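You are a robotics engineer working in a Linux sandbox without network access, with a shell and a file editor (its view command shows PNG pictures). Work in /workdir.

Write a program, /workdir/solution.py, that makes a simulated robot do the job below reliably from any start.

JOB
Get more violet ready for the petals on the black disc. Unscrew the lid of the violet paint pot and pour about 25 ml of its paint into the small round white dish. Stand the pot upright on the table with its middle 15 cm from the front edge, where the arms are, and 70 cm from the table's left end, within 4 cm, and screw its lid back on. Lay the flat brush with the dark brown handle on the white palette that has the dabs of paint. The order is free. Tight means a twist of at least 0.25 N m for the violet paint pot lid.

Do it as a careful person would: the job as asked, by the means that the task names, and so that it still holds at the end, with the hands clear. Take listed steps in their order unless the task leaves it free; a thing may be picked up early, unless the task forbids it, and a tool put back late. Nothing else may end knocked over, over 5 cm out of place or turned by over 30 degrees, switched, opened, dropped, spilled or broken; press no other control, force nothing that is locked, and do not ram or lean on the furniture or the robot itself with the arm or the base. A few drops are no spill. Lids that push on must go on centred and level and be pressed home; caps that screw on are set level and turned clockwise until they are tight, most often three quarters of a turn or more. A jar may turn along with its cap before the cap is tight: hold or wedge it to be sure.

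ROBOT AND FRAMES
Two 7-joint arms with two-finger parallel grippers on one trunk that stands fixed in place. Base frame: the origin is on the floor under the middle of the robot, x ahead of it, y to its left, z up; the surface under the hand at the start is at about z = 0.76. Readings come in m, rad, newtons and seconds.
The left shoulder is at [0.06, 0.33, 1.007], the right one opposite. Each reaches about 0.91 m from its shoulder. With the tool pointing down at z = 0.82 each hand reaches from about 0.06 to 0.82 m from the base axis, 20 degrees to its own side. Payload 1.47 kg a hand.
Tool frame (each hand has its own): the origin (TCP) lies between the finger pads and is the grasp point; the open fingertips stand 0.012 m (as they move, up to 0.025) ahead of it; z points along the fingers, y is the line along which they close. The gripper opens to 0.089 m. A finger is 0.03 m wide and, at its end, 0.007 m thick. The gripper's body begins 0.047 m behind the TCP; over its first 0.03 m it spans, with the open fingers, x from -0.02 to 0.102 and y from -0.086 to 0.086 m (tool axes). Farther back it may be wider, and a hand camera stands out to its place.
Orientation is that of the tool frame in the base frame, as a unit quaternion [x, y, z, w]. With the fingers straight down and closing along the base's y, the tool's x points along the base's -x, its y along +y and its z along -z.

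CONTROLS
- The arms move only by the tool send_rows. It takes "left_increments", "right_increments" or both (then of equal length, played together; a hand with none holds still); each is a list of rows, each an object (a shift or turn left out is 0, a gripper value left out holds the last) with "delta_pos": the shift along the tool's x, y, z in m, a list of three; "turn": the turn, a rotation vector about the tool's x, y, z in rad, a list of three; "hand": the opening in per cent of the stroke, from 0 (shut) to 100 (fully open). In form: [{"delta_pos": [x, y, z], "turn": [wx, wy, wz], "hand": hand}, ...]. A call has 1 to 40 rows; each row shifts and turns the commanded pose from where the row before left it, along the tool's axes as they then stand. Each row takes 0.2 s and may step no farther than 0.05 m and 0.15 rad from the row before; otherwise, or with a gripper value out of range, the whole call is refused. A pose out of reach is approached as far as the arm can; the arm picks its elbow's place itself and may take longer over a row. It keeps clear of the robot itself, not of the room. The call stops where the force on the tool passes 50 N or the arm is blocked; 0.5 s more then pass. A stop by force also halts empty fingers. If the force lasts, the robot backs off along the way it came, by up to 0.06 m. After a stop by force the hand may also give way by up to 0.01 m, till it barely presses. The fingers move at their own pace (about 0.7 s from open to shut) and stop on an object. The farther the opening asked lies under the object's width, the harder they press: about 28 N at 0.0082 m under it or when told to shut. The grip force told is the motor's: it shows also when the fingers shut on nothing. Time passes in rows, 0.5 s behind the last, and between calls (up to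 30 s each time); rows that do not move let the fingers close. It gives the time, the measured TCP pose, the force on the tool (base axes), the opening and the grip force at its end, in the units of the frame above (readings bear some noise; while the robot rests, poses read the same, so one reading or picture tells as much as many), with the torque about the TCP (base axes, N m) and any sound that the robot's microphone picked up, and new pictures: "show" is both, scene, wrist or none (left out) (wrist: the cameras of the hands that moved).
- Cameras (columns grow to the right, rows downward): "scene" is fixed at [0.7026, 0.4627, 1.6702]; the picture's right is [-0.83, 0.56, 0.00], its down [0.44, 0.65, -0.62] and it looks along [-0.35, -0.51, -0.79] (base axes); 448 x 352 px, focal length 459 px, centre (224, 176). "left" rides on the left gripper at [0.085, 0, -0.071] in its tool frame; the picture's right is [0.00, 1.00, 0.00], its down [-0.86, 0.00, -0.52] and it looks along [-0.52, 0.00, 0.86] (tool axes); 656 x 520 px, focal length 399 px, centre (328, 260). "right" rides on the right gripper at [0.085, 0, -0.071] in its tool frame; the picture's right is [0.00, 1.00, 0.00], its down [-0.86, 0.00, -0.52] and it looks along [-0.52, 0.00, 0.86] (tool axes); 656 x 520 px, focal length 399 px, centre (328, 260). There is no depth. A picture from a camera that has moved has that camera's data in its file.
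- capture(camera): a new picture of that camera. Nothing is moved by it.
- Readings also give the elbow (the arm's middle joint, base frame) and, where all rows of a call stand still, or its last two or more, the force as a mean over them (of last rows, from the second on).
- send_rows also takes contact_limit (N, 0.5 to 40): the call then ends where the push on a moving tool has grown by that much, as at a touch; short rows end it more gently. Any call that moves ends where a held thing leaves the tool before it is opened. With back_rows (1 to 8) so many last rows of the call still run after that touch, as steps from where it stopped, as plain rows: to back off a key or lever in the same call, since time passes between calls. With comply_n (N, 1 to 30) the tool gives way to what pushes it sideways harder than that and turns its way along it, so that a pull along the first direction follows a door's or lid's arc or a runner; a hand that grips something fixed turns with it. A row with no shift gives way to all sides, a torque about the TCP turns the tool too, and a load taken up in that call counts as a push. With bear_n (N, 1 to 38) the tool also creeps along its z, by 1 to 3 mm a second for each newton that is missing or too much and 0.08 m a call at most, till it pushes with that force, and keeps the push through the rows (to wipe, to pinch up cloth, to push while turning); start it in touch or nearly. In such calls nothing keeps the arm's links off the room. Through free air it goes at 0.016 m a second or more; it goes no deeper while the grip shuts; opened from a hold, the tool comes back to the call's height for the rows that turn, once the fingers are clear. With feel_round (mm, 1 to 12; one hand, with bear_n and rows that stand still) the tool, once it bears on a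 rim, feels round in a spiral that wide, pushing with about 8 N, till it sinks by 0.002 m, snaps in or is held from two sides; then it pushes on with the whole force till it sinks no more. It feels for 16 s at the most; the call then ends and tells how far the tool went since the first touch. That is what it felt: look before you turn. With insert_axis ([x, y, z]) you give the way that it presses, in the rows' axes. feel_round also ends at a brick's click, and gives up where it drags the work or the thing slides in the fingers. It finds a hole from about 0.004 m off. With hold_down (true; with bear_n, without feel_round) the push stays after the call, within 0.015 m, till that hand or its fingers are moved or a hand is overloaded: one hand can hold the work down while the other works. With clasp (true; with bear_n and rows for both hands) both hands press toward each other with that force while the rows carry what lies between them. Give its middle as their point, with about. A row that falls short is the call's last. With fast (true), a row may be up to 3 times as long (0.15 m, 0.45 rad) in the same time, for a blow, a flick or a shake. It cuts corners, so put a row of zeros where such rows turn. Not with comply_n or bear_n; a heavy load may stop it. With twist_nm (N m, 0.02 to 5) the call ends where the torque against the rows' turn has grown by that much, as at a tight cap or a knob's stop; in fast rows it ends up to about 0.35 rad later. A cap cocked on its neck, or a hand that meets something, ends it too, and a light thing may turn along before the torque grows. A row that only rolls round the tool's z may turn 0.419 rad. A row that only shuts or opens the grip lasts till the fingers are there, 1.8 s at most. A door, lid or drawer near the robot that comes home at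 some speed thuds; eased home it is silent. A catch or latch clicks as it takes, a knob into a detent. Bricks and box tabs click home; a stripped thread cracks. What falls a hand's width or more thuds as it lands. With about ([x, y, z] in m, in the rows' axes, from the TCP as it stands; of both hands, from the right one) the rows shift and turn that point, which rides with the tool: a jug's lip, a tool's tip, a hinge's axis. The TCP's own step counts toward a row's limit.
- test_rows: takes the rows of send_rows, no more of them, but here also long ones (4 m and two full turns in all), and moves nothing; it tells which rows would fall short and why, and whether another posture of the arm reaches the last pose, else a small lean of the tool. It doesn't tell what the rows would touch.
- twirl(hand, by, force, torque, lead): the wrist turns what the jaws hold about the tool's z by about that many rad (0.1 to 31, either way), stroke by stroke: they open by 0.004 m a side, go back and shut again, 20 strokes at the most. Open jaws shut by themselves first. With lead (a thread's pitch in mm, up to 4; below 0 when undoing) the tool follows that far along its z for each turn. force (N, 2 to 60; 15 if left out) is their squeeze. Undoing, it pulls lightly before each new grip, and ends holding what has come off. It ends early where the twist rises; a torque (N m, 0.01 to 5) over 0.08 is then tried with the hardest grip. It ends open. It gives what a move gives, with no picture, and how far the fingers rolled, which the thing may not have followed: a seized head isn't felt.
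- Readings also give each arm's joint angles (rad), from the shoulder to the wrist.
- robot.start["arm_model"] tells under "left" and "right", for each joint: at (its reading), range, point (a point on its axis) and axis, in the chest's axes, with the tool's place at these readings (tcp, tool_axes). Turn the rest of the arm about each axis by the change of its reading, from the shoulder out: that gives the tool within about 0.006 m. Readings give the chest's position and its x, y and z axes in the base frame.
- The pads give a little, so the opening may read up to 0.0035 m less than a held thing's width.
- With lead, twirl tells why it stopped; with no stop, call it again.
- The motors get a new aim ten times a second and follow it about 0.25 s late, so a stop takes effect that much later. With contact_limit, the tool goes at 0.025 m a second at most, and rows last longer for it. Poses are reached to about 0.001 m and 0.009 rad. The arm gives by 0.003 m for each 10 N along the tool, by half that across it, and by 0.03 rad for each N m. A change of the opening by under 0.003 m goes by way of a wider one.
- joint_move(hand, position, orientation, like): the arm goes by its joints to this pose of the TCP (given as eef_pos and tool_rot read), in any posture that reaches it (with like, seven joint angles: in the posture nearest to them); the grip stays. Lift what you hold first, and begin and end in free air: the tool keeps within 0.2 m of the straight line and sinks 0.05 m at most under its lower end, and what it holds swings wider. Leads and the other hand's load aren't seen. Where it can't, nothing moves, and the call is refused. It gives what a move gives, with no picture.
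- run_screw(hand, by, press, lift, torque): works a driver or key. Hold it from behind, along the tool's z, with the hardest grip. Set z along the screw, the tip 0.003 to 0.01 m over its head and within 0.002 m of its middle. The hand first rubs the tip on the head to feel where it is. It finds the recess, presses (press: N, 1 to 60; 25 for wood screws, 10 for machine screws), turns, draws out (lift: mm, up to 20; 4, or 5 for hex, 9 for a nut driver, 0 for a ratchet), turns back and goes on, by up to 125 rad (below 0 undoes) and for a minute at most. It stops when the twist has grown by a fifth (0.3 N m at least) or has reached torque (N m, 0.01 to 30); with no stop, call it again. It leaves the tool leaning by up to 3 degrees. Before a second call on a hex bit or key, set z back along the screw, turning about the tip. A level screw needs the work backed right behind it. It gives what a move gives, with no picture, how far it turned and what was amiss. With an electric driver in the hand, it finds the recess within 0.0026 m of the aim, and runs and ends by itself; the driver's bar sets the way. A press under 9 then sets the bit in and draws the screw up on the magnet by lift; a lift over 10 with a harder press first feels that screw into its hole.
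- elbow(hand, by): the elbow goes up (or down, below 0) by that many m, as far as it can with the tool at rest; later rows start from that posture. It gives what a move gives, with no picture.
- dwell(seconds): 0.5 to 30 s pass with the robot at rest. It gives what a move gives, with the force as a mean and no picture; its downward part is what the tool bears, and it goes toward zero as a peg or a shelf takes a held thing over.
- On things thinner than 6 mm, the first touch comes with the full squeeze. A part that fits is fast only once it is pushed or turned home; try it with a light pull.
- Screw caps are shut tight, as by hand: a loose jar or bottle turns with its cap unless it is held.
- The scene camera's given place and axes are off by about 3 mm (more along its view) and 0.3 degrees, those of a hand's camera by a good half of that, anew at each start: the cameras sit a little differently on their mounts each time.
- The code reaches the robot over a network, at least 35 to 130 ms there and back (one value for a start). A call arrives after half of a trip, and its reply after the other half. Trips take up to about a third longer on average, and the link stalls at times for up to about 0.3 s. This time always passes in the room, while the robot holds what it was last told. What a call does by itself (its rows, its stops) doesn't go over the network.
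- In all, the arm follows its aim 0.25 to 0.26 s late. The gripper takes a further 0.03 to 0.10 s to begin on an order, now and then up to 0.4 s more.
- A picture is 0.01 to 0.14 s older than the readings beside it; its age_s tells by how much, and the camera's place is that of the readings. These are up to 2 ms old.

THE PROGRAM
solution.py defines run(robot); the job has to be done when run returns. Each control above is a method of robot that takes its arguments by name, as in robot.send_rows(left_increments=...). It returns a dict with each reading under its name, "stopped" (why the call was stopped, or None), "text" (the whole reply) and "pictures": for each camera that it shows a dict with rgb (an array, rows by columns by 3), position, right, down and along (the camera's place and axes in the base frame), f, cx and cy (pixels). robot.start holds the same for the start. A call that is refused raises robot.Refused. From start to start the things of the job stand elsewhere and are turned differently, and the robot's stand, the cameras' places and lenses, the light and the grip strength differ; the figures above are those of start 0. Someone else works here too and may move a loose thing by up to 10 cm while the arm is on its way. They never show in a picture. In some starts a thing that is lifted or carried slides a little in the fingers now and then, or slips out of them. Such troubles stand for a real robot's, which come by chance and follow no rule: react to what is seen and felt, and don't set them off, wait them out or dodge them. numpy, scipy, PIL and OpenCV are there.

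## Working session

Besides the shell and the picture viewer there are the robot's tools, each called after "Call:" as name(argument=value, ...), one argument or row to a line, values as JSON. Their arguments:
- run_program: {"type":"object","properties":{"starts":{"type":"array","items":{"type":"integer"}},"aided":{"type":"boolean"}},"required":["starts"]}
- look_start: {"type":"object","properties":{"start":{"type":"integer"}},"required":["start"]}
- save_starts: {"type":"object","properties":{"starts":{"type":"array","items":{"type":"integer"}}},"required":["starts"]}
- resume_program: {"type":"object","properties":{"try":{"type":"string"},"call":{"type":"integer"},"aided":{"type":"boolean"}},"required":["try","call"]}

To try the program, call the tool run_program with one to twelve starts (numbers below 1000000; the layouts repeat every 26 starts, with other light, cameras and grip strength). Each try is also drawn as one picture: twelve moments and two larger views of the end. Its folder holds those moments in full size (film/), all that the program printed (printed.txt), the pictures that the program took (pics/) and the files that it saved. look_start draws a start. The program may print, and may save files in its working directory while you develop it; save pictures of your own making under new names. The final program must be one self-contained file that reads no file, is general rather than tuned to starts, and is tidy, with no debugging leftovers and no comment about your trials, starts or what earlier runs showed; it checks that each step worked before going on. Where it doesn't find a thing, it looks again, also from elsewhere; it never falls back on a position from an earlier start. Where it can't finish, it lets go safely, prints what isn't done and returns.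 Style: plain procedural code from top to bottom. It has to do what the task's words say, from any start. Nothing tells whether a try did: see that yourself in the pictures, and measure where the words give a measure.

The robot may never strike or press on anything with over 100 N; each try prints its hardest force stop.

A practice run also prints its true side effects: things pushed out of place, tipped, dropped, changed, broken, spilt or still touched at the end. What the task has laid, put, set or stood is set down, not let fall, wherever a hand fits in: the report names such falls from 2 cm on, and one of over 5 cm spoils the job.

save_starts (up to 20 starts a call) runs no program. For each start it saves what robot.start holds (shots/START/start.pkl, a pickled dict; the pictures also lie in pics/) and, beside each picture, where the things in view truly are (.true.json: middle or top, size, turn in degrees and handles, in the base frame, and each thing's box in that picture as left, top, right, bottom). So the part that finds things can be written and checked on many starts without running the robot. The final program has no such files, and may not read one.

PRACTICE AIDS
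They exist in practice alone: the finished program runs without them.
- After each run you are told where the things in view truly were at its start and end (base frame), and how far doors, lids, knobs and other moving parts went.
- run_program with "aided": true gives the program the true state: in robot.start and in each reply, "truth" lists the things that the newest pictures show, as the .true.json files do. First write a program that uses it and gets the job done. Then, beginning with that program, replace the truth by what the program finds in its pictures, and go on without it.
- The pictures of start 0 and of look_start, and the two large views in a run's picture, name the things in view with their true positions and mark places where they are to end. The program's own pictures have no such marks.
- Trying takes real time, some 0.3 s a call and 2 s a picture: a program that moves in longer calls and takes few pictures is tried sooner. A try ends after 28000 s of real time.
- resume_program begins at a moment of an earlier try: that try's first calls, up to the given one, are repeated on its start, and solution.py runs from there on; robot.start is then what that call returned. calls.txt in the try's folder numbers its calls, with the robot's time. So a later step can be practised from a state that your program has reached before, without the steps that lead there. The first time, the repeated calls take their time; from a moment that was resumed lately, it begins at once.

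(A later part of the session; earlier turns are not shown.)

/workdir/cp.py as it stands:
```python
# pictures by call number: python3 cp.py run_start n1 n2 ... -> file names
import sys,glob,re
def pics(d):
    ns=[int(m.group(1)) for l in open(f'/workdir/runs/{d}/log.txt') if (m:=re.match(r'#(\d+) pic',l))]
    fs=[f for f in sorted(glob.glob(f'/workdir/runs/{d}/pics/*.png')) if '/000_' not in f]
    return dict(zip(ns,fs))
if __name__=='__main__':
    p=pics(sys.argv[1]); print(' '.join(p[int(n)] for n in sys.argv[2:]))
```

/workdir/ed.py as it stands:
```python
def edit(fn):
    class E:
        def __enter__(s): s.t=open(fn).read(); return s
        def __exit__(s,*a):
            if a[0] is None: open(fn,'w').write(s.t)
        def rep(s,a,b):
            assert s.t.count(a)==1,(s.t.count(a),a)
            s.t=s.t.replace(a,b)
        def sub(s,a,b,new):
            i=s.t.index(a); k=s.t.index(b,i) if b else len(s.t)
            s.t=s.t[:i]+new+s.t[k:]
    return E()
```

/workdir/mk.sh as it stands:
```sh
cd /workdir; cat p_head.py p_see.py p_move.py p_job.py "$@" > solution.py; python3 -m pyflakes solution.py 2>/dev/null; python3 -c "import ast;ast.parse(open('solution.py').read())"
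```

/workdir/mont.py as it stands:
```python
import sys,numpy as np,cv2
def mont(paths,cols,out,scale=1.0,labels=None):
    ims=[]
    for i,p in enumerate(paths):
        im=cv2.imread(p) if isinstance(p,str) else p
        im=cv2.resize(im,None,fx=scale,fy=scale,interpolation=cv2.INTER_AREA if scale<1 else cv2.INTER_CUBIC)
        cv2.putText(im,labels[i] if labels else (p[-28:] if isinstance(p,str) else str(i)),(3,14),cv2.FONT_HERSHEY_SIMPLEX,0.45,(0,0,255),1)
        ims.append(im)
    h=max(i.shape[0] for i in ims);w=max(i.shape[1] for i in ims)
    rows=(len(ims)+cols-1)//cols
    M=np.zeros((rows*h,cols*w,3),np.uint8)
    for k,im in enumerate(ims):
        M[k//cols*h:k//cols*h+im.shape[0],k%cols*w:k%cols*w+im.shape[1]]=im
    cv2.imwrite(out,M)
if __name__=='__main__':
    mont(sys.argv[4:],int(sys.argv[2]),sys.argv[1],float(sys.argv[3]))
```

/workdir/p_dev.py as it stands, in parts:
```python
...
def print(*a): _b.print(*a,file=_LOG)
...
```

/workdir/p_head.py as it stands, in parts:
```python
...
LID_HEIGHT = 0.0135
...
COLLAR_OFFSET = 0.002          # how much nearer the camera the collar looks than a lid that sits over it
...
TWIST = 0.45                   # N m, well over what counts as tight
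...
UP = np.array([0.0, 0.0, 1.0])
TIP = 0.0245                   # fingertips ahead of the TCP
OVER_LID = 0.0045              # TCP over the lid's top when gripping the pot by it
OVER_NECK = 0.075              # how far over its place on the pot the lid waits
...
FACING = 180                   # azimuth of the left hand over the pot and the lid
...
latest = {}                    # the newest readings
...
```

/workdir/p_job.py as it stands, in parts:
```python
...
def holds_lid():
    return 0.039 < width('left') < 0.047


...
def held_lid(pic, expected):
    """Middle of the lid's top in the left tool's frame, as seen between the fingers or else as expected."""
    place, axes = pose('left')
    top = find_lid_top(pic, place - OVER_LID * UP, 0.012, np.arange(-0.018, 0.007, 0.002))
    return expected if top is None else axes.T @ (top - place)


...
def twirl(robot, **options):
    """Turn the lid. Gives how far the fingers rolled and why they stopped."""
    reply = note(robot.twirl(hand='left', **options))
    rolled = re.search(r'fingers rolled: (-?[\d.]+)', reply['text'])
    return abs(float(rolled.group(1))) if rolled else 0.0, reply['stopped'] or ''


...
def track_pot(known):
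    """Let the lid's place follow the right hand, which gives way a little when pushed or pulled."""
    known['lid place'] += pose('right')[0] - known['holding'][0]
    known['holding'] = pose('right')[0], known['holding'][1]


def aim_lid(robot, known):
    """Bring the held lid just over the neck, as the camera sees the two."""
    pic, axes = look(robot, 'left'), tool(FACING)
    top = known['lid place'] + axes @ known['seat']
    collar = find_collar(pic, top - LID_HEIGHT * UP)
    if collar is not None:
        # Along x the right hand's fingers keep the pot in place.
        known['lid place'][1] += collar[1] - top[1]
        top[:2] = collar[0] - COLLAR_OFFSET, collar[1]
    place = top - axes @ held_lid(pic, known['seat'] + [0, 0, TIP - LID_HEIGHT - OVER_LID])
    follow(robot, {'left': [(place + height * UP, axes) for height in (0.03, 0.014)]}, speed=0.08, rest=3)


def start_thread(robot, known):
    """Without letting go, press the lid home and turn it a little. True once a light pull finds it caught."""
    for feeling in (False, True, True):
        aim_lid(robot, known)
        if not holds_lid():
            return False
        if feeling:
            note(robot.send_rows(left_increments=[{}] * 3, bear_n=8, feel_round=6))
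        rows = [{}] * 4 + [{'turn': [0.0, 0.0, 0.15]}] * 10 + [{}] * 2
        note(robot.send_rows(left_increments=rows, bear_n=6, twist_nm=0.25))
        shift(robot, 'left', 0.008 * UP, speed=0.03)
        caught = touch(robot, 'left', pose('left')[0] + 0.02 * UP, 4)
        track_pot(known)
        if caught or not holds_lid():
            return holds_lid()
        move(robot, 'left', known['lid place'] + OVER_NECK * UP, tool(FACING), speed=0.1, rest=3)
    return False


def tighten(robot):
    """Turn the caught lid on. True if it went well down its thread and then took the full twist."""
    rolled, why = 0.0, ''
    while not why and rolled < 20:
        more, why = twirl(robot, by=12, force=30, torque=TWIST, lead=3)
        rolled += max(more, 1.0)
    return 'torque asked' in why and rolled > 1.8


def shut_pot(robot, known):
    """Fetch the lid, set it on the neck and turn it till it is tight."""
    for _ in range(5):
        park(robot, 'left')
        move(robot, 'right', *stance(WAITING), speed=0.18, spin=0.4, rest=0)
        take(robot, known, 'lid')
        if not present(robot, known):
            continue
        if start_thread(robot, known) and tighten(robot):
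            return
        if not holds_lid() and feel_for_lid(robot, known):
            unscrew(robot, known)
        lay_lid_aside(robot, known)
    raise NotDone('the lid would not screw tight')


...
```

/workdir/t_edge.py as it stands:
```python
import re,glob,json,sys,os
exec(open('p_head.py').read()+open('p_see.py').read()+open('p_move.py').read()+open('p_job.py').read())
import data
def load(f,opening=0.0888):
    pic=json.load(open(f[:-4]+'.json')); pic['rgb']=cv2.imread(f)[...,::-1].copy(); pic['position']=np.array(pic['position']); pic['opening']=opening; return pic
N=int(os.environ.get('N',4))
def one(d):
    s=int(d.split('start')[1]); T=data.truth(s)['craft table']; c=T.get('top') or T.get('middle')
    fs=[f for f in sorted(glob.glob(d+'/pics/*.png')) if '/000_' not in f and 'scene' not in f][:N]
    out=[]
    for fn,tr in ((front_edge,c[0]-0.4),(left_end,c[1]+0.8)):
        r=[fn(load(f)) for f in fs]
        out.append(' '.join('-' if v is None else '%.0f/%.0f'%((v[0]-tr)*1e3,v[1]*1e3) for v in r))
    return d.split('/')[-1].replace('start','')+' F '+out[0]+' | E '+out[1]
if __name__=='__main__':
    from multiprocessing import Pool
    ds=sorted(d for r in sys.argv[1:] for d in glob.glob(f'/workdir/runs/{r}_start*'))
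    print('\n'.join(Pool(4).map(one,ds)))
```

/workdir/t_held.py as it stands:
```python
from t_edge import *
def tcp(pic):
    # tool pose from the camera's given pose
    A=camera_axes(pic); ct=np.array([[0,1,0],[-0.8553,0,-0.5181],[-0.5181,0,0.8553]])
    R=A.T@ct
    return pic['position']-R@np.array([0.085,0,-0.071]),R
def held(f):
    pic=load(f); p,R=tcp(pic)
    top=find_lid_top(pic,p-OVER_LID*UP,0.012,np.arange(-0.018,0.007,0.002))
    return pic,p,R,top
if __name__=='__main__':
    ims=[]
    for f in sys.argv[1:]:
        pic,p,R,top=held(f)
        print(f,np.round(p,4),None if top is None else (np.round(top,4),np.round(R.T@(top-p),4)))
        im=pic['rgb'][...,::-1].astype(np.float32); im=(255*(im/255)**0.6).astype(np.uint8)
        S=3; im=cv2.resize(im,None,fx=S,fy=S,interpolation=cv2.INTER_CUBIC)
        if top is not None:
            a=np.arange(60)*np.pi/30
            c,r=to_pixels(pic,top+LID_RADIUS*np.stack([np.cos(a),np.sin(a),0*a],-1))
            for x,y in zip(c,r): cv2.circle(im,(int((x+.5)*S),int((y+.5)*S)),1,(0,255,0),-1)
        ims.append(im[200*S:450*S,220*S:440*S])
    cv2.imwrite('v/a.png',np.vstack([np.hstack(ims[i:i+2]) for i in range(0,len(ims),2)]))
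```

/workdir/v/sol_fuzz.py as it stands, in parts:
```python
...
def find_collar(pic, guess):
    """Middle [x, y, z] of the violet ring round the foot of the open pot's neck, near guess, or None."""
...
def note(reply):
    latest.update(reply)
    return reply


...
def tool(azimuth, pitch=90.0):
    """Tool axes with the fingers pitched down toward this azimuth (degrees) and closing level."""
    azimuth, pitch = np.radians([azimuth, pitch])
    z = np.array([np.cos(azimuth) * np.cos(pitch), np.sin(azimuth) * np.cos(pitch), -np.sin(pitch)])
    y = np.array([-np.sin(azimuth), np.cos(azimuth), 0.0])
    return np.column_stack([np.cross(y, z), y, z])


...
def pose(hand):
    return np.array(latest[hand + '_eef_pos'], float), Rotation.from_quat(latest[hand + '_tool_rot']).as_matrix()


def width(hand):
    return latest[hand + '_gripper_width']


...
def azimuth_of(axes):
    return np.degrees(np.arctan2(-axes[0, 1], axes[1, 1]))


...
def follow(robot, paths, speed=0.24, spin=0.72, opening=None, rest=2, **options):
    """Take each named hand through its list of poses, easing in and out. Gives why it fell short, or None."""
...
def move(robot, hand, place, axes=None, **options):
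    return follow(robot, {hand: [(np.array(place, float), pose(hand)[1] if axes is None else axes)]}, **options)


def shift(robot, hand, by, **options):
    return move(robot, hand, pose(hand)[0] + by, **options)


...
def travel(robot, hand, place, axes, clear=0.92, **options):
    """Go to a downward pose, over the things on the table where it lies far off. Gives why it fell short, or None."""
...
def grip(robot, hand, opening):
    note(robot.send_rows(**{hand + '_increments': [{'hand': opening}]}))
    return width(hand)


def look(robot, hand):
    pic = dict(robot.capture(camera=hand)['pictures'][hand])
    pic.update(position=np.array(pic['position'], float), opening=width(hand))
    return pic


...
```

```bash
cd /workdir; for s in 120 123; do echo == $s; awk '/twirl<unscrew/{print prev2; print prev; print} {prev2=prev; prev=$0}' runs/037_start$s/log.txt | cut -c1-170; sed -n '/present<shut_pot/,$p' runs/037_start$s/log.txt | cut -c1-210 | head -34; done; python3 mont.py v/a.png 2 1.0 $(python3 cp.py 037_start120 45 92 100) $(ls runs/037_start120/pics/*left.png | tail -2 | head -1)
```

```text
== 120
  find_lid_top -> [0.4243 0.1512 0.956 ]
  held_lid -> [ 0.0038 -0.0014  0.0103]
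#46 [135|235] twirl<unscrew L[0.4231, 0.1517, 0.9766] az-49 q4 2.25 q7 2.64 w0.0438 F1 !! stopped: it has come off its thread and is still held
#91 [242|990] present<shut_pot R[0.4238, 0.1507, 0.914] az90 q4 2.21 q7 0.54 w0.0492 F1
#92 pic left
  find_collar -> [0.4255 0.1488 0.9405]
  find_lid_top -> [0.4134 0.1493 1.0309]
  held_lid -> [-0.0062 -0.0001  0.0109]
#93 [246|1005] aim_lid<start_thread L[0.4309, 0.1467, 0.9809] az-180 q4 2.21 q7 0.45 w0.0432 F0
#94 [251|1021] start_thread<shut_pot L[0.429, 0.144, 0.9726] az94 q4 2.22 q7 -1.03 w0.0432 F9
#95 [253|1025] shift<start_thread L[0.4283, 0.1456, 0.9777] az94 q4 2.21 q7 -1.03 w0.0432 F4
#96 [254|1028] touch<start_thread L[0.4284, 0.1468, 0.9795] az94 q4 2.21 q7 -1.03 w0.0432 F2 !! stopped in row 3 (left hand): the force on the tool changed by as much as was asked; the commanded pose now li
#97 [278|1080] twirl<tighten L[0.4289, 0.1473, 0.9806] az159 q4 2.22 q7 0.09 w0.064 F2 !! heard: thud stopped: the twist at the wrist rose to the torque asked for
  twirl -> (1.8150 the twist at the wrist rose to the torque asked for)
#98 [279|1082] grip<hand_back L[0.4289, 0.1472, 0.9806] az159 q4 2.22 q7 0.09 w0.064 F1
#99 [281|1087] travel<hand_back L[0.4219, 0.15, 0.9717] az-180 q4 2.26 q7 0.44 w0.064 F1
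#100 pic left
  find_lid_top -> None
  held_lid -> [ 0.0038 -0.0014  0.0103]
#101 [283|1092] shift<hand_back L[0.4219, 0.15, 0.9717] az-180 q4 2.26 q7 0.44 w0.064 F1
#102 [285|1096] grip<hand_back L[0.4219, 0.1496, 0.9719] az-180 q4 2.26 q7 0.44 w0.0379 F1
#103 [286|1098] grip<withdraw R[0.4251, 0.1531, 0.9198] az91 q4 2.20 q7 0.55 w0.0881 F1
#104 [289|1105] withdraw<hand_back R[0.4599, -0.1407, 0.9302] az90 q4 2.34 q7 0.46 w0.0881 F1
  standing_place -> [0.3397 0.0494]
#105 [292|1111] travel<put_down L[0.3396, 0.049, 0.8649] az-180 q4 2.46 q7 0.75 w0.0379 F1
#106 [294|1115] touch<put_down L[0.3398, 0.0497, 0.844] az-180 q4 2.48 q7 0.76 w0.0379 F1 !! stopped in row 8 (left hand): the force on the tool changed by as much as was asked; the commanded pose now li
#107 [295|1117] grip<put_down L[0.3398, 0.0497, 0.844] az-180 q4 2.48 q7 0.76 w0.0673 F1
#108 [297|1120] shift<put_down L[0.3394, 0.0492, 0.9137] az-180 q4 2.39 q7 0.73 w0.0673 F1
#109 [298|1121] travel<sight L[0.3397, 0.0494, 0.9231] az-180 q4 2.38 q7 0.73 w0.0889 F1
#110 pic left
  find_violet -> None
  find_lying_pot -> None
#111 [302|1129] travel<overlook L[0.3274, 0.0983, 1.0894] az105 q4 2.31 q7 -0.70 w0.0889 F1
#112 pic left
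  find_violet -> (0.9990 [0.343  0.0515])
#113 [306|1136] travel<sight L[0.343, 0.0512, 0.9232] az180 q4 2.38 q7 0.71 w0.0889 F1
#114 pic left
== 123
  find_lid_top -> [0.4228 0.1474 0.9583]
  held_lid -> [0.0008 0.0017 0.008 ]
#46 [134|224] twirl<unscrew L[0.4235, 0.1469, 0.9761] az1 q4 2.19 q7 3.00 w0.0433 F1 !! stopped: it has come off its thread and is still held
#91 [245|1023] present<shut_pot R[0.423, 0.1477, 0.9129] az90 q4 2.23 q7 0.56 w0.0474 F1
#92 pic left
  find_collar -> [0.4244 0.1431 0.9388]
  find_lid_top -> [0.4184 0.1482 1.0282]
  held_lid -> [-0.0026  0.001   0.0132]
#93 [249|1034] aim_lid<start_thread L[0.4252, 0.1444, 0.9854] az180 q4 2.21 q7 0.48 w0.0432 F1
#94 [253|1047] start_thread<shut_pot L[0.4243, 0.1425, 0.9656] az94 q4 2.25 q7 -1.00 w0.0432 F8
#95 [255|1051] shift<start_thread L[0.4236, 0.1434, 0.9701] az94 q4 2.24 q7 -1.00 w0.0432 F2
#96 [257|1056] touch<start_thread L[0.4249, 0.144, 0.9909] az94 q4 2.20 q7 -0.99 w0.0432 F1
#97 [261|1066] start_thread<shut_pot L[0.4219, 0.1445, 1.0412] az180 q4 2.08 q7 0.48 w0.0432 F2
#98 pic left
  find_collar -> [0.4243 0.1432 0.9383]
  find_lid_top -> [0.4203 0.1434 1.0291]
  held_lid -> [-0.0016  0.0011  0.0121]
#99 [265|1078] aim_lid<start_thread L[0.4239, 0.1441, 0.9842] az180 q4 2.22 q7 0.48 w0.0432 F1
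#100 [284|1125] start_thread<shut_pot L[0.4269, 0.1413, 0.9661] az-180 q4 2.24 q7 0.49 w0.0432 F10 !! the left tool went since the first touch: [0.0025, -0.0027, 0.0009]
#101 [287|1135] start_thread<shut_pot L[0.4261, 0.1409, 0.9668] az94 q4 2.24 q7 -0.99 w0.0432 F8
#102 [289|1138] shift<start_thread L[0.4254, 0.1421, 0.9708] az94 q4 2.23 q7 -0.99 w0.0432 F3
#103 [290|1141] touch<start_thread L[0.4256, 0.1434, 0.9737] az94 q4 2.23 q7 -0.99 w0.0432 F3 !! stopped in row 4 (left hand): the force on the tool changed by as much as was asked; the commanded pose now li
#104 [316|1183] twirl<tighten L[0.4247, 0.1445, 0.9712] az140 q4 2.23 q7 -0.23 w0.0643 F1 !! stopped: the twist at the wrist rose to the torque asked for
  twirl -> (3.1240 the twist at the wrist rose to the torque asked for)
#105 [317|1185] grip<hand_back L[0.4247, 0.1445, 0.9712] az140 q4 2.23 q7 -0.23 w0.0643 F1
#106 [320|1188] travel<hand_back L[0.4247, 0.1451, 0.9734] az180 q4 2.24 q7 0.45 w0.0643 F1
#107 pic left
  find_lid_top -> [0.4261 0.1433 0.9594]
  held_lid -> [0.0013 0.0019 0.014 ]
#108 [322|1192] shift<hand_back L[0.425, 0.1449, 0.9669] az180 q4 2.25 q7 0.46 w0.0643 F1
#109 [323|1194] grip<hand_back L[0.4249, 0.1444, 0.9672] az180 q4 2.25 q7 0.45 w0.0431 F1
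#110 [324|1196] grip<withdraw R[0.4252, 0.1474, 0.919] az90 q4 2.23 q7 0.56 w0.0883 F1
#111 [328|1201] withdraw<hand_back R[0.4595, -0.1396, 0.9288] az90 q4 2.33 q7 0.45 w0.0883 F1
  standing_place -> [0.3396 0.05  ]
#112 [331|1206] travel<put_down L[0.3401, 0.0497, 0.8642] az-180 q4 2.46 q7 0.75 w0.0431 F1
#113 [333|1209] touch<put_down L[0.3406, 0.0493, 0.8415] az-180 q4 2.48 q7 0.77 w0.0431 F1 !! stopped in row 9 (left hand): the force on the tool changed by as much as was asked; the commanded pose now li
#114 [334|1211] grip<put_down L[0.3406, 0.0493, 0.8415] az-180 q4 2.48 q7 0.77 w0.0674 F1
```

View /workdir/v/a.png

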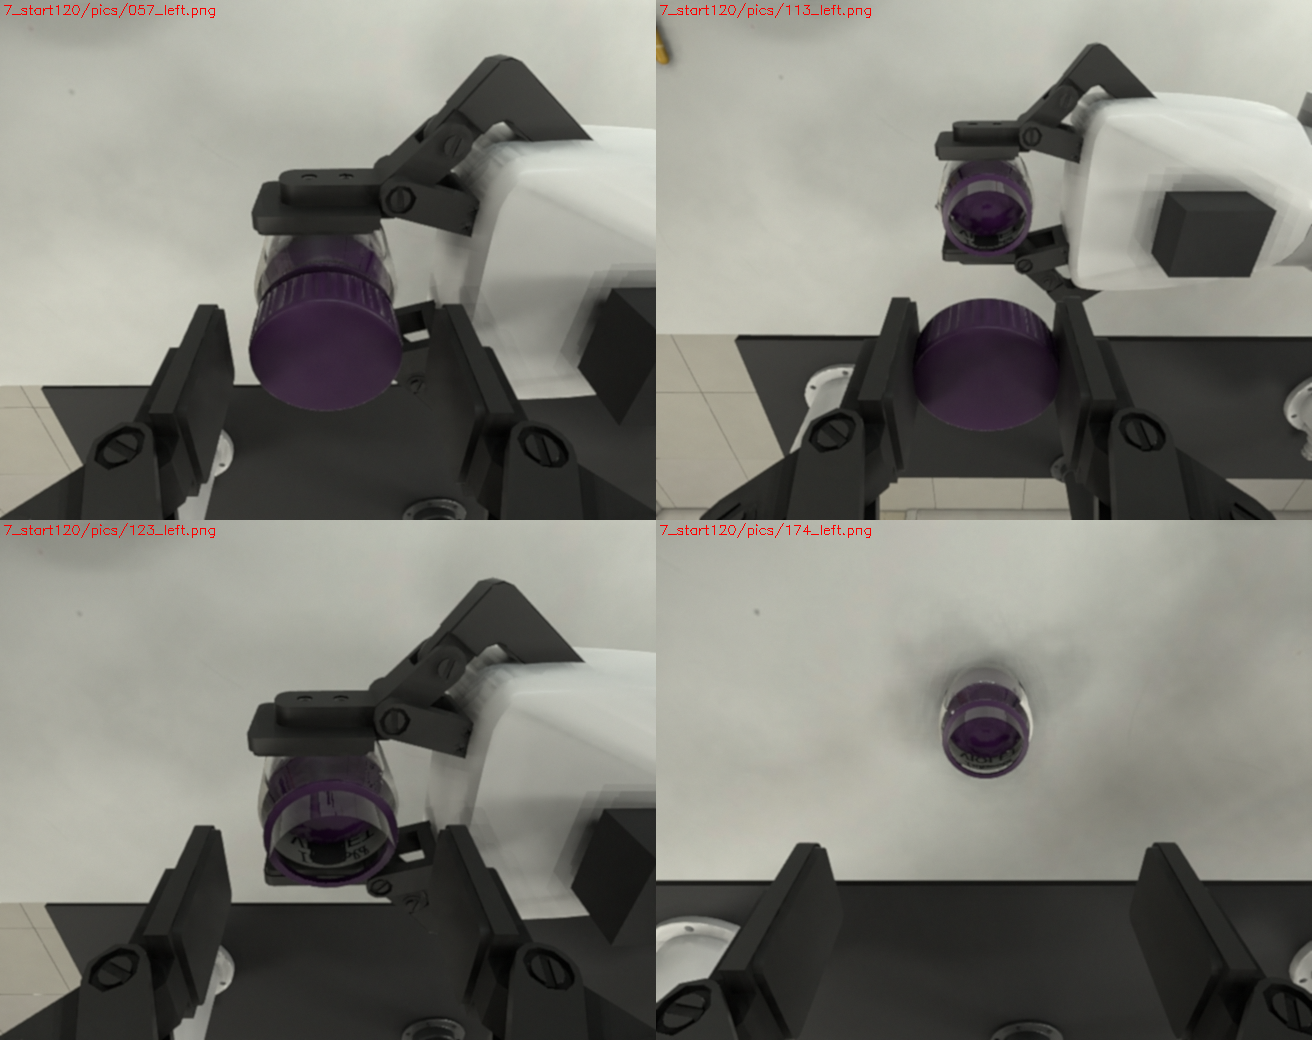

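```bash
cd /workdir; cat > p_exp.py <<'EOF'


def show(robot, tag, truth=True):
    r = latest
    s = f"{tag:6} t{r['t']:.0f} L{r['left_eef_pos']} az{azimuth_of(pose('left')[1]):.0f} F{np.round(r['left_wrist_force'],1)} T{r['left_torque']} R{r['right_eef_pos']} {(r['stopped'] or '')[-40:]}"
    if truth:
        T = {t['name']: t for t in robot.capture(camera='left').get('truth') or []}
        p, l = T.get('violet paint pot'), T.get('violet paint pot lid')
        if p and l: s += f" || {np.round((np.array(l['centre'])-p['centre'])*1e3)} tilt {l['tilt']}/{p['tilt']} yaw {p['yaw']} in hand {np.round((np.array(l['centre'])-r['left_eef_pos'])*1e3)}"
    print(s)


def run(robot):
    note(robot.start)
    show(robot, 'start')
    known = {'lid place': np.array([0.4205, 0.1498, 0.9663]), 'seat': np.array([0.0038, -0.0014, 0.0103])}
    aim_lid(robot, known)
    show(robot, 'above')
    rows = [{}] * 4 + [{'turn': [0.0, 0.0, 0.15]}] * 10 + [{}] * 2
    note(robot.send_rows(left_increments=rows, bear_n=6, twist_nm=0.25))
    show(robot, 'turned')
    for k in range(4):
        shift(robot, 'left', 0.005 * UP, speed=0.03, rest=3)
        show(robot, 'lift')
EOF
sh mk.sh p_exp.py; sed -n '/take L/,/present<shut_pot/p' runs/037_start120/log.txt | tail -12 | cut -c1-170; python3 t_held.py $(python3 cp.py 037_start120 45 92) $(python3 cp.py 037_start123 92 98)
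```

```text
#84 pic left
  find_violet -> (1.0000 [0.422  0.1531])
  find_lid_top -> [0.4232 0.1538 0.7735]
  is_hollow -> False
#85 [229|949] take<shut_pot L[0.4213, 0.1525, 0.8126] az180 q4 2.48 q7 0.45 w0.059 F1
#86 pic left
  find_lid_top -> [0.4237 0.1538 0.7735]
#87 [232|957] touch<take L[0.4247, 0.1548, 0.7811] az180 q4 2.49 q7 0.44 w0.059 F1 !! stopped in row 11 (left hand): the force on the tool changed by as much as was asked
#88 [233|959] shift<take L[0.4244, 0.1552, 0.7842] az180 q4 2.49 q7 0.44 w0.059 F0
#89 [234|963] grip<take L[0.4239, 0.1561, 0.7841] az180 q4 2.49 q7 0.44 w0.0432 F1
#90 [238|973] travel<present L[0.4196, 0.1492, 1.0419] az-180 q4 2.10 q7 0.46 w0.0432 F1
#91 [242|990] present<shut_pot R[0.4238, 0.1507, 0.914] az90 q4 2.21 q7 0.54 w0.0492 F1
/workdir/runs/037_start120/pics/057_left.png [0.4213 0.1507 0.9658] (array([0.4243, 0.1512, 0.956 ]), array([ 0.003 , -0.0006,  0.0098]))
/workdir/runs/037_start120/pics/113_left.png [0.4205 0.1499 1.0411] (array([0.4135, 0.1493, 1.031 ]), array([-0.007 ,  0.0006,  0.0101]))
/workdir/runs/037_start123/pics/114_left.png [0.4219 0.149  1.0411] (array([0.4184, 0.1482, 1.0282]), array([-0.0036,  0.0008,  0.0128]))
/workdir/runs/037_start123/pics/121_left.png [0.4231 0.1443 1.0411] (array([0.4203, 0.1435, 1.029 ]), array([-0.0029,  0.0009,  0.0121]))
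```

View /workdir/v/a.png

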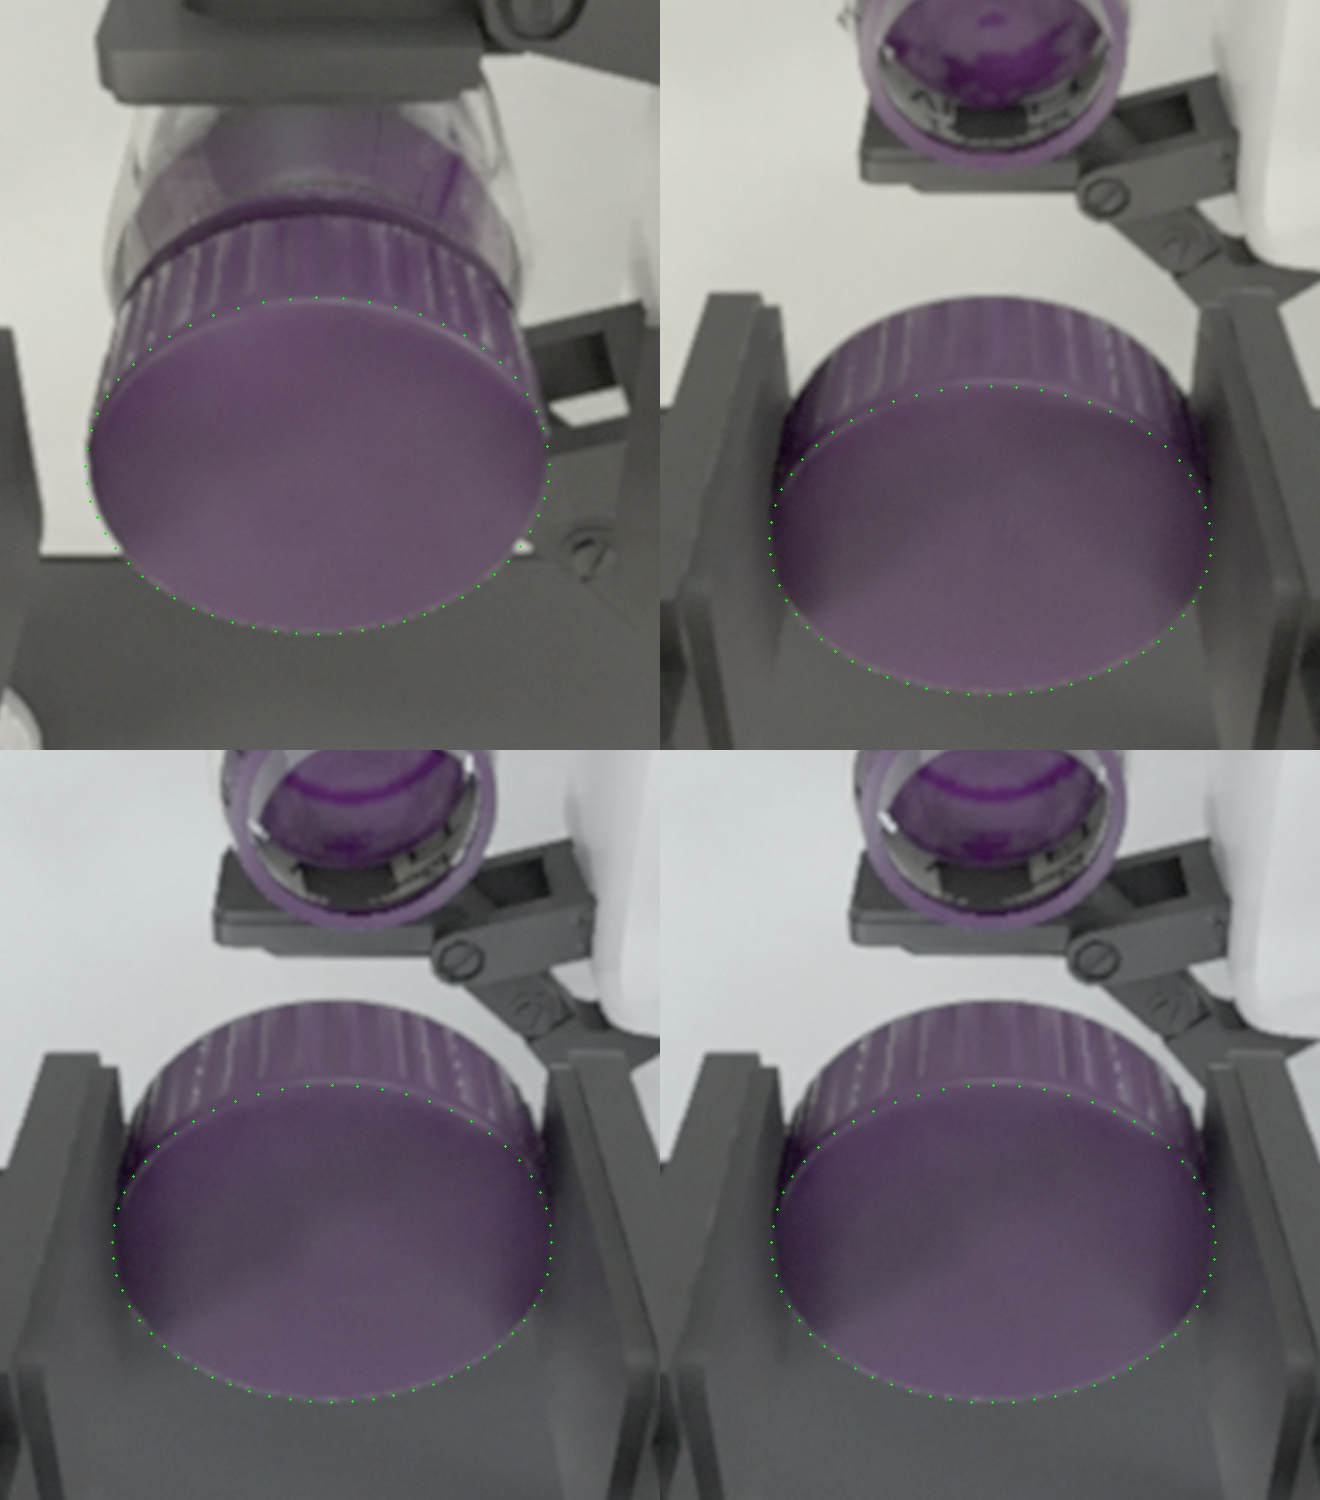

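Call:
resume_program(
  try="037_start120",
  call=91,
  aided=true,
)

```text
start 120: the program ran to its end; ended at 258 s after 14 calls; force stops 0; side effects: violet pot is still touched; violet pot/cap is still touched; picture: runs/038_start120/film.png
truly, at the start (base frame, m): violet paint pot middle [0.42, 0.15, 0.795], turned -90.0 degrees; mixing dish middle [0.364, -0.279, 0.774], turned -177.0 degrees; craft table top [0.588, -0.05, 0.76], turned -90.0 degrees; brown flat brush middle [0.69, -0.092, 0.765], turned 121.0 degrees; paint palette middle [0.594, -0.247, 0.765], turned -89.0 degrees; violet paint pot lid middle [0.42, 0.15, 0.827], turned -90.0 degrees; turntable plate middle [0.6, 0.28, 0.801], turned to -0.0 degrees (shut 0.0, open 360.0); painting turntable middle [0.6, 0.28, 0.776], turned -90.0 degrees; brown flat brush bristles middle [0.645, -0.018, 0.766], turned to 0.2 degrees (shut 0.0, open 65.0); bouquet disc middle [0.69, 0.085, 0.761], turned -90.0 degrees; half-painted disc middle [0.646, -0.069, 0.761], turned 12.0 degrees
truly, at the end (base frame, m): violet paint pot middle [0.424, 0.149, 0.919], turned -86.0 degrees; mixing dish middle [0.364, -0.279, 0.774], turned -177.0 degrees; craft table top [0.588, -0.05, 0.76], turned -90.0 degrees; brown flat brush middle [0.608, -0.267, 0.766], turned 0.0 degrees; paint palette middle [0.594, -0.247, 0.765], turned -89.0 degrees; violet paint pot lid middle [0.428, 0.151, 0.978], turned 146.0 degrees; turntable plate middle [0.6, 0.28, 0.801], turned to -0.0 degrees (shut 0.0, open 360.0); painting turntable middle [0.6, 0.28, 0.776], turned -90.0 degrees; bouquet disc middle [0.69, 0.085, 0.761], turned -90.0 degrees; yellow wide brush middle [0.56, 0.409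, 0.765], turned 3.0 degrees; half-painted disc middle [0.647, -0.068, 0.761], turned 12.0 degrees; yellow wide brush bristles middle [0.653, 0.414, 0.766], turned to 0.3 degrees (shut 0.0, open 65.0); stirring stick middle [0.77, 0.285, 0.761], turned -82.0 degrees; old silver disc middle [0.54, 0.53, 0.761], turned -78.0 degrees; red liner brush middle [0.8, 0.018, 0.763], turned 86.0 degrees
truly, parts that move: turntable plate turns from 0 (shut) to 360 (open) degrees: -0 at the start, -0 to -0 on the way, -0 at the end; brown flat brush bristles turns from 0 (shut) to 65 (open) degrees: 0.2 at the start, 0.2 to 0.2 on the way, 0.2 at the end; yellow wide brush bristles turns from 0 (shut) to 65 (open) degrees: 0.3 at the start, 0.3 to 0.3 on the way, 0.3 at the end
start  t242 L[0.4196, 0.1493, 1.0417] az-180 F[ 0.3  0.2 -0.5] T[0.0, 0.01, 0.04] R[0.4241, 0.1507, 0.914]  || [ -9.   0. 111.] tilt 1/1 yaw -86.0 in hand [ -5.  -0. -13.]
above  t246 L[0.4287, 0.1474, 0.9804] az-180 F[ 0.6 -1.6  0.3] T[0.03, 0.0, -0.01] R[0.4242, 0.1507, 0.9141]  || [ 1. -2. 50.] tilt 1/1 yaw -86.0 in hand [ -4.  -0. -12.]
turned t251 L[0.4281, 0.1447, 0.973] az94 F[-4.  -2.7  5.8] T[0.07, 0.16, 0.09] R[0.4256, 0.1514, 0.9148]  || [ 2. -1. 42.] tilt 0/1 yaw -86.0 in hand [ -0.   4. -12.]
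lift   t253 L[0.4279, 0.1453, 0.9754] az94 F[-2.  -2.6  2.4] T[-0.01, 0.08, 0.07] R[0.4251, 0.152, 0.9172]  || [ 2. -1. 41.] tilt 1/1 yaw -86.0 in hand [ -1.   4. -12.]
lift   t254 L[0.4278, 0.1456, 0.9787] az94 F[-2.7 -1.6 -1.4] T[-0.08, 0.01, 0.03] R[0.4253, 0.1523, 0.9196]  || [ 2. -1. 42.] tilt 1/2 yaw -86.0 in hand [ -1.   4. -13.]
lift   t256 L[0.4295, 0.1475, 0.985] az94 F[-0.4  0.  -0.3] T[0.0, -0.01, 0.01] R[0.4235, 0.1508, 0.9146]  || [ 5.  2. 54.] tilt 0/1 yaw -86.0 in hand [ -1.   4. -12.]
lift   t258 L[0.4286, 0.1469, 0.9901] az94 F[ 0.   0.5 -1.2] T[-0.01, 0.0, 0.0] R[0.4235, 0.1507, 0.9146]  || [ 4.  2. 59.] tilt 0/1 yaw -86.0 in hand [ -1.   4. -12.]
```

```bash
cd /workdir; cat > /tmp/e4.py <<'EOF'
from ed import edit
with edit('p_job.py') as e:
    e.rep("return 0.039 < width('left') < 0.047", "return 0.0403 < width('left') < 0.047")
    s = open('p_job.py').read()
    a = s[s.index("def aim_lid(robot, known):"):s.index("def shut_pot(")]
    e.rep(a, '''def aim_lid(robot, known):
    """Bring the held lid just over the neck, as the camera sees the two."""
    pic, axes = look(robot, 'left'), tool(FACING)
    top = known['lid place'] + axes @ known['seat']
    collar = find_collar(pic, top - LID_HEIGHT * UP)
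    if collar is not None:
        seen = collar + [-COLLAR_OFFSET, 0, LID_HEIGHT]
        # Along x the right hand's fingers keep the pot in place.
        known['lid place'][1:] += (seen - top)[1:]
        top = seen
    place = top - axes @ held_lid(pic, known['seat'] + [0, 0, TIP - LID_HEIGHT - OVER_LID])
    follow(robot, {'left': [(place + height * UP, axes) for height in (0.03, 0.015)]}, speed=0.08, rest=3)


def start_thread(robot, known):
    """Without letting go, press the lid home and turn it a little. True once a pull finds it caught."""
    for feeling in (False, True, True):
        aim_lid(robot, known)
        if not holds_lid():
            return False
        off_centre = float(np.clip(pose('right')[0][0] - pose('left')[0][0], -0.006, 0.006))
        if feeling:
            note(robot.send_rows(left_increments=[{}] * 3, bear_n=8, feel_round=6))
        rows = [{}] * 4 + [{'turn': [0.0, 0.0, 0.15]}] * 10 + [{}] * 2
        note(robot.send_rows(left_increments=rows, about=[off_centre, 0.0, 0.0], bear_n=6, twist_nm=0.25))
        push = max(latest['left_wrist_force'][2], 0.0)
        caught = touch(robot, 'left', pose('left')[0] + 0.04 * UP, push + 8)
        track_pot(known)
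        if caught or not holds_lid():
            return holds_lid()
        move(robot, 'left', known['lid place'] + OVER_NECK * UP, tool(FACING), speed=0.1, rest=3)
    return False


def tighten(robot):
    """Turn the caught lid on. True if it went well down its thread, took the full twist and is still there."""
    rolled, why = 0.0, ''
    while not why and rolled < 20:
        more, why = twirl(robot, by=12, force=30, torque=TWIST, lead=3)
        rolled += max(more, 1.0)
    if 'torque asked' not in why or rolled < 2.0:
        return False
    grip(robot, 'left', 0)
    return holds_lid()


''')
EOF
PYTHONPATH=. python3 /tmp/e4.py; grep -n "def start_thread" -A3 p_job.py | head -5; cat > p_exp.py <<'EOF'


def show(robot, tag, truth=True):
    r = latest
    s = f"{tag:6} L{r['left_eef_pos']} F{np.round(r['left_wrist_force'],1)} Rz{r['right_eef_pos'][2]}"
    if truth:
        T = {t['name']: t for t in robot.capture(camera='left').get('truth') or []}
        p, l = T.get('violet paint pot'), T.get('violet paint pot lid')
        if p and l: s += f" || {np.round((np.array(l['centre'])-p['centre'])*1e3)} tilt {l['tilt']}/{p['tilt']} hand {np.round((np.array(l['centre'])-r['left_eef_pos'])*1e3)} pot {np.round((np.array(p['centre'])-r['right_eef_pos'])*1e3)}"
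    print(s)

OFF = []
_aim, _touch = aim_lid, touch
def aim_lid(robot, known):
    _aim(robot, known)
    if OFF: shift(robot, 'left', np.r_[OFF.pop(0), 0] / 1e3, rest=3)
    show(robot, 'above')
def touch(robot, hand, place, limit):
    show(robot, 'turned')
    r = _touch(robot, hand, place, limit)
    show(robot, 'caught' if r else 'FREE', False)
    return r


def run(robot):
    note(robot.start)
    known = {'lid place': np.array([0.4213, 0.1507, 0.9663]), 'seat': np.array([0.0038, -0.0014, 0.0103]), 'holding': pose('right')}
    home = pose('right')
    for offs in ([], [], [(1.5, -1)], [(2, 0)], [(-1, -1.5)], [(1, 2)], []):
        print('---', offs); OFF[:] = offs
        if not start_thread(robot, known): print('not started'); return
        off = pose('left')[1].T @ np.r_[pose('right')[0][0] - pose('left')[0][0], 0, 0]
        note(robot.send_rows(left_increments=[{'delta_pos': [0, 0, -0.003]}] + [{'turn': [0, 0, -0.2]}] * 13 + [{}] * 2))
        if shift(robot, 'left', 0.02 * UP, speed=0.05, contact_limit=15): print('stuck'); return
        move(robot, 'right', *home, rest=3); track_pot(known)
        travel(robot, 'left', known['lid place'] + OVER_NECK * UP, tool(FACING), speed=0.15, clear=1.02, rest=3)
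EOF
sh mk.sh p_exp.py
```

```text
437:def start_thread(robot, known):
438-    """Without letting go, press the lid home and turn it a little. True once a pull finds it caught."""
439-    for feeling in (False, True, True):
440-        aim_lid(robot, known)
```

Call:
resume_program(
  try="037_start120",
  call=91,
  aided=true,
)

```text
start 120: the program ran to its end; ended at 501 s after 90 calls; force stops 0; side effects: violet pot is still touched; violet pot/cap is still touched; picture: runs/039_start120/film.png
truly, at the start (base frame, m): violet paint pot middle [0.42, 0.15, 0.795], turned -90.0 degrees; mixing dish middle [0.364, -0.279, 0.774], turned -177.0 degrees; craft table top [0.588, -0.05, 0.76], turned -90.0 degrees; brown flat brush middle [0.69, -0.092, 0.765], turned 121.0 degrees; paint palette middle [0.594, -0.247, 0.765], turned -89.0 degrees; violet paint pot lid middle [0.42, 0.15, 0.827], turned -90.0 degrees; turntable plate middle [0.6, 0.28, 0.801], turned to -0.0 degrees (shut 0.0, open 360.0); painting turntable middle [0.6, 0.28, 0.776], turned -90.0 degrees; brown flat brush bristles middle [0.645, -0.018, 0.766], turned to 0.2 degrees (shut 0.0, open 65.0); bouquet disc middle [0.69, 0.085, 0.761], turned -90.0 degrees; half-painted disc middle [0.646, -0.069, 0.761], turned 12.0 degrees
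truly, at the end (base frame, m): violet paint pot middle [0.424, 0.146, 0.917], turned -89.0 degrees; mixing dish middle [0.364, -0.279, 0.774], turned -177.0 degrees; craft table top [0.588, -0.05, 0.76], turned -90.0 degrees; brown flat brush middle [0.608, -0.267, 0.766], turned 0.0 degrees; paint palette middle [0.594, -0.247, 0.765], turned -89.0 degrees; violet paint pot lid middle [0.416, 0.145, 1.038], turned -129.0 degrees; turntable plate middle [0.6, 0.28, 0.801], turned to -0.0 degrees (shut 0.0, open 360.0); painting turntable middle [0.6, 0.28, 0.776], turned -90.0 degrees; bouquet disc middle [0.69, 0.085, 0.761], turned -90.0 degrees; yellow wide brush middle [0.56, 0.409, 0.765], turned 3.0 degrees; half-painted disc middle [0.647, -0.068, 0.761], turned 12.0 degrees; stirring stick middle [0.77, 0.285, 0.761], turned -82.0 degrees; red liner brush middle [0.8, 0.018, 0.763], turned 86.0 degrees; old silver disc middle [0.54, 0.53, 0.761], turned -78.0 degrees
truly, parts that move: turntable plate turns from 0 (shut) to 360 (open) degrees: -0 at the start, -0 to -0 on the way, -0 at the end; brown flat brush bristles turns from 0 (shut) to 65 (open) degrees: 0.2 at the start, 0.2 to 0.2 on the way, 0.2 at the end; yellow wide brush bristles turns from 0 (shut) to 65 (open) degrees: 0.3 at the start, 0.3 to 0.3 on the way, 0.3 at the end
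267, 0.1493, 0.9769] F[-0.2  0.3 -0.1] Rz0.915 || [-1.  0. 45.] tilt 0/1 hand [ -4.  -0. -13.] pot [-0. -2.  4.]
turned L[0.4251, 0.1457, 0.9649] F[-0.7 -1.1  6. ] Rz0.9143 || [ 0.  0. 34.] tilt 1/0 hand [ -0.   4. -12.] pot [ 0. -1.  5.]
caught L[0.4239, 0.1483, 0.9749] F[ 0.2  0.7 -1.3] Rz0.9242
--- [(1.5, -1)]
above  L[0.4301, 0.1472, 0.9772] F[-0.1  0.2  0.3] Rz0.9151 || [ 2. -3. 48.] tilt 1/1 hand [-4. -0. -9.] pot [ 0. -1.  5.]
turned L[0.4245, 0.1401, 0.9696] F[-1.8 -0.9  6.1] Rz0.9137 || [ 0. -6. 42.] tilt 1/1 hand [ -1.   4. -10.] pot [-1. -1.  4.]
FREE   L[0.4247, 0.1405, 1.0064] F[-0.2  0.5  0.1] Rz0.9149
above  L[0.4268, 0.1489, 0.9741] F[-0.5 -0.6 -0.8] Rz0.9149 || [-1.  0. 45.] tilt 1/1 hand [ -4.   0. -10.] pot [-0. -2.  4.]
turned L[0.4205, 0.1447, 0.962] F[6.8 2.6 5.1] Rz0.9139 || [ 0.  0. 34.] tilt 1/1 hand [  1.   4. -10.] pot [-0. -1.  4.]
caught L[0.4201, 0.1475, 0.9711] F[ 0.7 -0.8  2. ] Rz0.923
--- [(2, 0)]
above  L[0.4305, 0.1489, 0.9756] F[ 0.2  0.2 -0.1] Rz0.9151 || [ 2.  0. 46.] tilt 0/1 hand [ -5.   0. -10.] pot [-0. -2.  5.]
turned L[0.4253, 0.1417, 0.9697] F[-1.7 -0.5  6. ] Rz0.9139 || [ 0. -3. 41.] tilt 0/1 hand [ -0.   4. -10.] pot [ 0. -2.  5.]
FREE   L[0.4249, 0.1429, 1.007] F[-0.2  0.6  0.3] Rz0.9153
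above  L[0.4308, 0.1482, 0.9785] F[-0.7 -0.9 -0.1] Rz0.9152 || [ 2. -1. 49.] tilt 0/1 hand [ -5.  -0. -10.] pot [-1. -2.  5.]
turned L[0.4243, 0.1422, 0.96] F[1.1 1.9 5.5] Rz0.9124 || [ 0. -1. 34.] tilt 1/2 hand [-0.  5. -9.] pot [-0. -1.  5.]
caught L[0.4234, 0.1446, 0.9696] F[0.7 0.9 0.7] Rz0.9219
--- [(-1, -1.5)]
above  L[0.418, 0.1478, 0.9853] F[ 0.5 -0.8 -0.7] Rz0.9151 || [-11.  -3.  67.] tilt 1/1 hand [-5.  0.  2.] pot [-0. -1.  5.]
turned L[0.4237, 0.1516, 0.9577] F[-1.1 -0.1  5.8] Rz0.9135 || [-1.  6. 41.] tilt 1/1 hand [-1.  4.  1.] pot [-0. -2.  5.]
FREE   L[0.4242, 0.1539, 0.9947] F[-1.4  0.1 -0.3] Rz0.9149
above  L[0.4193, 0.1476, 0.9853] F[0.  0.2 0. ] Rz0.9149 || [-9. -2. 68.] tilt 0/1 hand [-4.  0.  2.] pot [-0. -1.  4.]
turned L[0.4254, 0.1537, 0.9582] F[-2.7 -2.5  6.8] Rz0.9136 || [ 0.  9. 41.] tilt 1/1 hand [-0.  5.  1.] pot [-0. -2.  4.]
FREE   L[0.4262, 0.1563, 0.9954] F[-0.3  0.6 -0.5] Rz0.9147
above  L[0.4303, 0.149, 0.9668] F[-0.1  0.2  0.2] Rz0.9147 || [ 2. -1. 49.] tilt 1/1 hand [-4.  0.  1.] pot [-0. -1.  4.]
turned L[0.4276, 0.1455, 0.9553] F[ 1.1 -0.2  1.5] Rz0.914 || [ 0.  0. 38.] tilt 1/1 hand [-5.  2.  1.] pot [-1. -3.  4.]
FREE   L[0.4277, 0.1454, 0.9949] F[-0.5 -0.3  0.3] Rz0.9128
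not started
```

```bash
cd /workdir; d=$(ls -d runs/*_start120 | tail -1); echo $d; head -24 $d/printed.txt | cut -c1-200
```

```text
runs/039_start120
--- []
above  L[0.4283, 0.1469, 0.977] F[-0.1  0.5  0.1] Rz0.9149 || [ 0. -2. 46.] tilt 1/1 hand [ -4.   0. -12.] pot [-0. -2.  4.]
turned L[0.4252, 0.1424, 0.9722] F[-2.8  1.4  5.8] Rz0.9135 || [ 0. -3. 42.] tilt 0/1 hand [ -0.   4. -12.] pot [ 0. -1.  5.]
FREE   L[0.425, 0.1435, 1.0085] F[ 0.8  1.  -0.3] Rz0.915
above  L[0.4295, 0.1495, 0.9798] F[ 0.3 -0.8 -0.9] Rz0.915 || [ 1.  0. 48.] tilt 1/1 hand [ -5.  -1. -13.] pot [-0. -2.  4.]
turned L[0.4244, 0.1441, 0.962] F[-0.3  2.1  7.1] Rz0.9112 || [ 0.  0. 34.] tilt 0/1 hand [ -0.   4. -12.] pot [ 0. -2.  5.]
caught L[0.4237, 0.1465, 0.9747] F[ 0.1 -0.4  1.5] Rz0.9241
--- []
above  L[0.4267, 0.1493, 0.9769] F[-0.2  0.3 -0.1] Rz0.915 || [-1.  0. 45.] tilt 0/1 hand [ -4.  -0. -13.] pot [-0. -2.  4.]
turned L[0.4251, 0.1457, 0.9649] F[-0.7 -1.1  6. ] Rz0.9143 || [ 0.  0. 34.] tilt 1/0 hand [ -0.   4. -12.] pot [ 0. -1.  5.]
caught L[0.4239, 0.1483, 0.9749] F[ 0.2  0.7 -1.3] Rz0.9242
--- [(1.5, -1)]
above  L[0.4301, 0.1472, 0.9772] F[-0.1  0.2  0.3] Rz0.9151 || [ 2. -3. 48.] tilt 1/1 hand [-4. -0. -9.] pot [ 0. -1.  5.]
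turned L[0.4245, 0.1401, 0.9696] F[-1.8 -0.9  6.1] Rz0.9137 || [ 0. -6. 42.] tilt 1/1 hand [ -1.   4. -10.] pot [-1. -1.  4.]
FREE   L[0.4247, 0.1405, 1.0064] F[-0.2  0.5  0.1] Rz0.9149
above  L[0.4268, 0.1489, 0.9741] F[-0.5 -0.6 -0.8] Rz0.9149 || [-1.  0. 45.] tilt 1/1 hand [ -4.   0. -10.] pot [-0. -2.  4.]
turned L[0.4205, 0.1447, 0.962] F[6.8 2.6 5.1] Rz0.9139 || [ 0.  0. 34.] tilt 1/1 hand [  1.   4. -10.] pot [-0. -1.  4.]
caught L[0.4201, 0.1475, 0.9711] F[ 0.7 -0.8  2. ] Rz0.923
--- [(2, 0)]
above  L[0.4305, 0.1489, 0.9756] F[ 0.2  0.2 -0.1] Rz0.9151 || [ 2.  0. 46.] tilt 0/1 hand [ -5.   0. -10.] pot [-0. -2.  5.]
turned L[0.4253, 0.1417, 0.9697] F[-1.7 -0.5  6. ] Rz0.9139 || [ 0. -3. 41.] tilt 0/1 hand [ -0.   4. -10.] pot [ 0. -2.  5.]
FREE   L[0.4249, 0.1429, 1.007] F[-0.2  0.6  0.3] Rz0.9153
above  L[0.4308, 0.1482, 0.9785] F[-0.7 -0.9 -0.1] Rz0.9152 || [ 2. -1. 49.] tilt 0/1 hand [ -5.  -0. -10.] pot [-1. -2.  5.]
turned L[0.4243, 0.1422, 0.96] F[1.1 1.9 5.5] Rz0.9124 || [ 0. -1. 34.] tilt 1/2 hand [-0.  5. -9.] pot [-0. -1.  5.]
```

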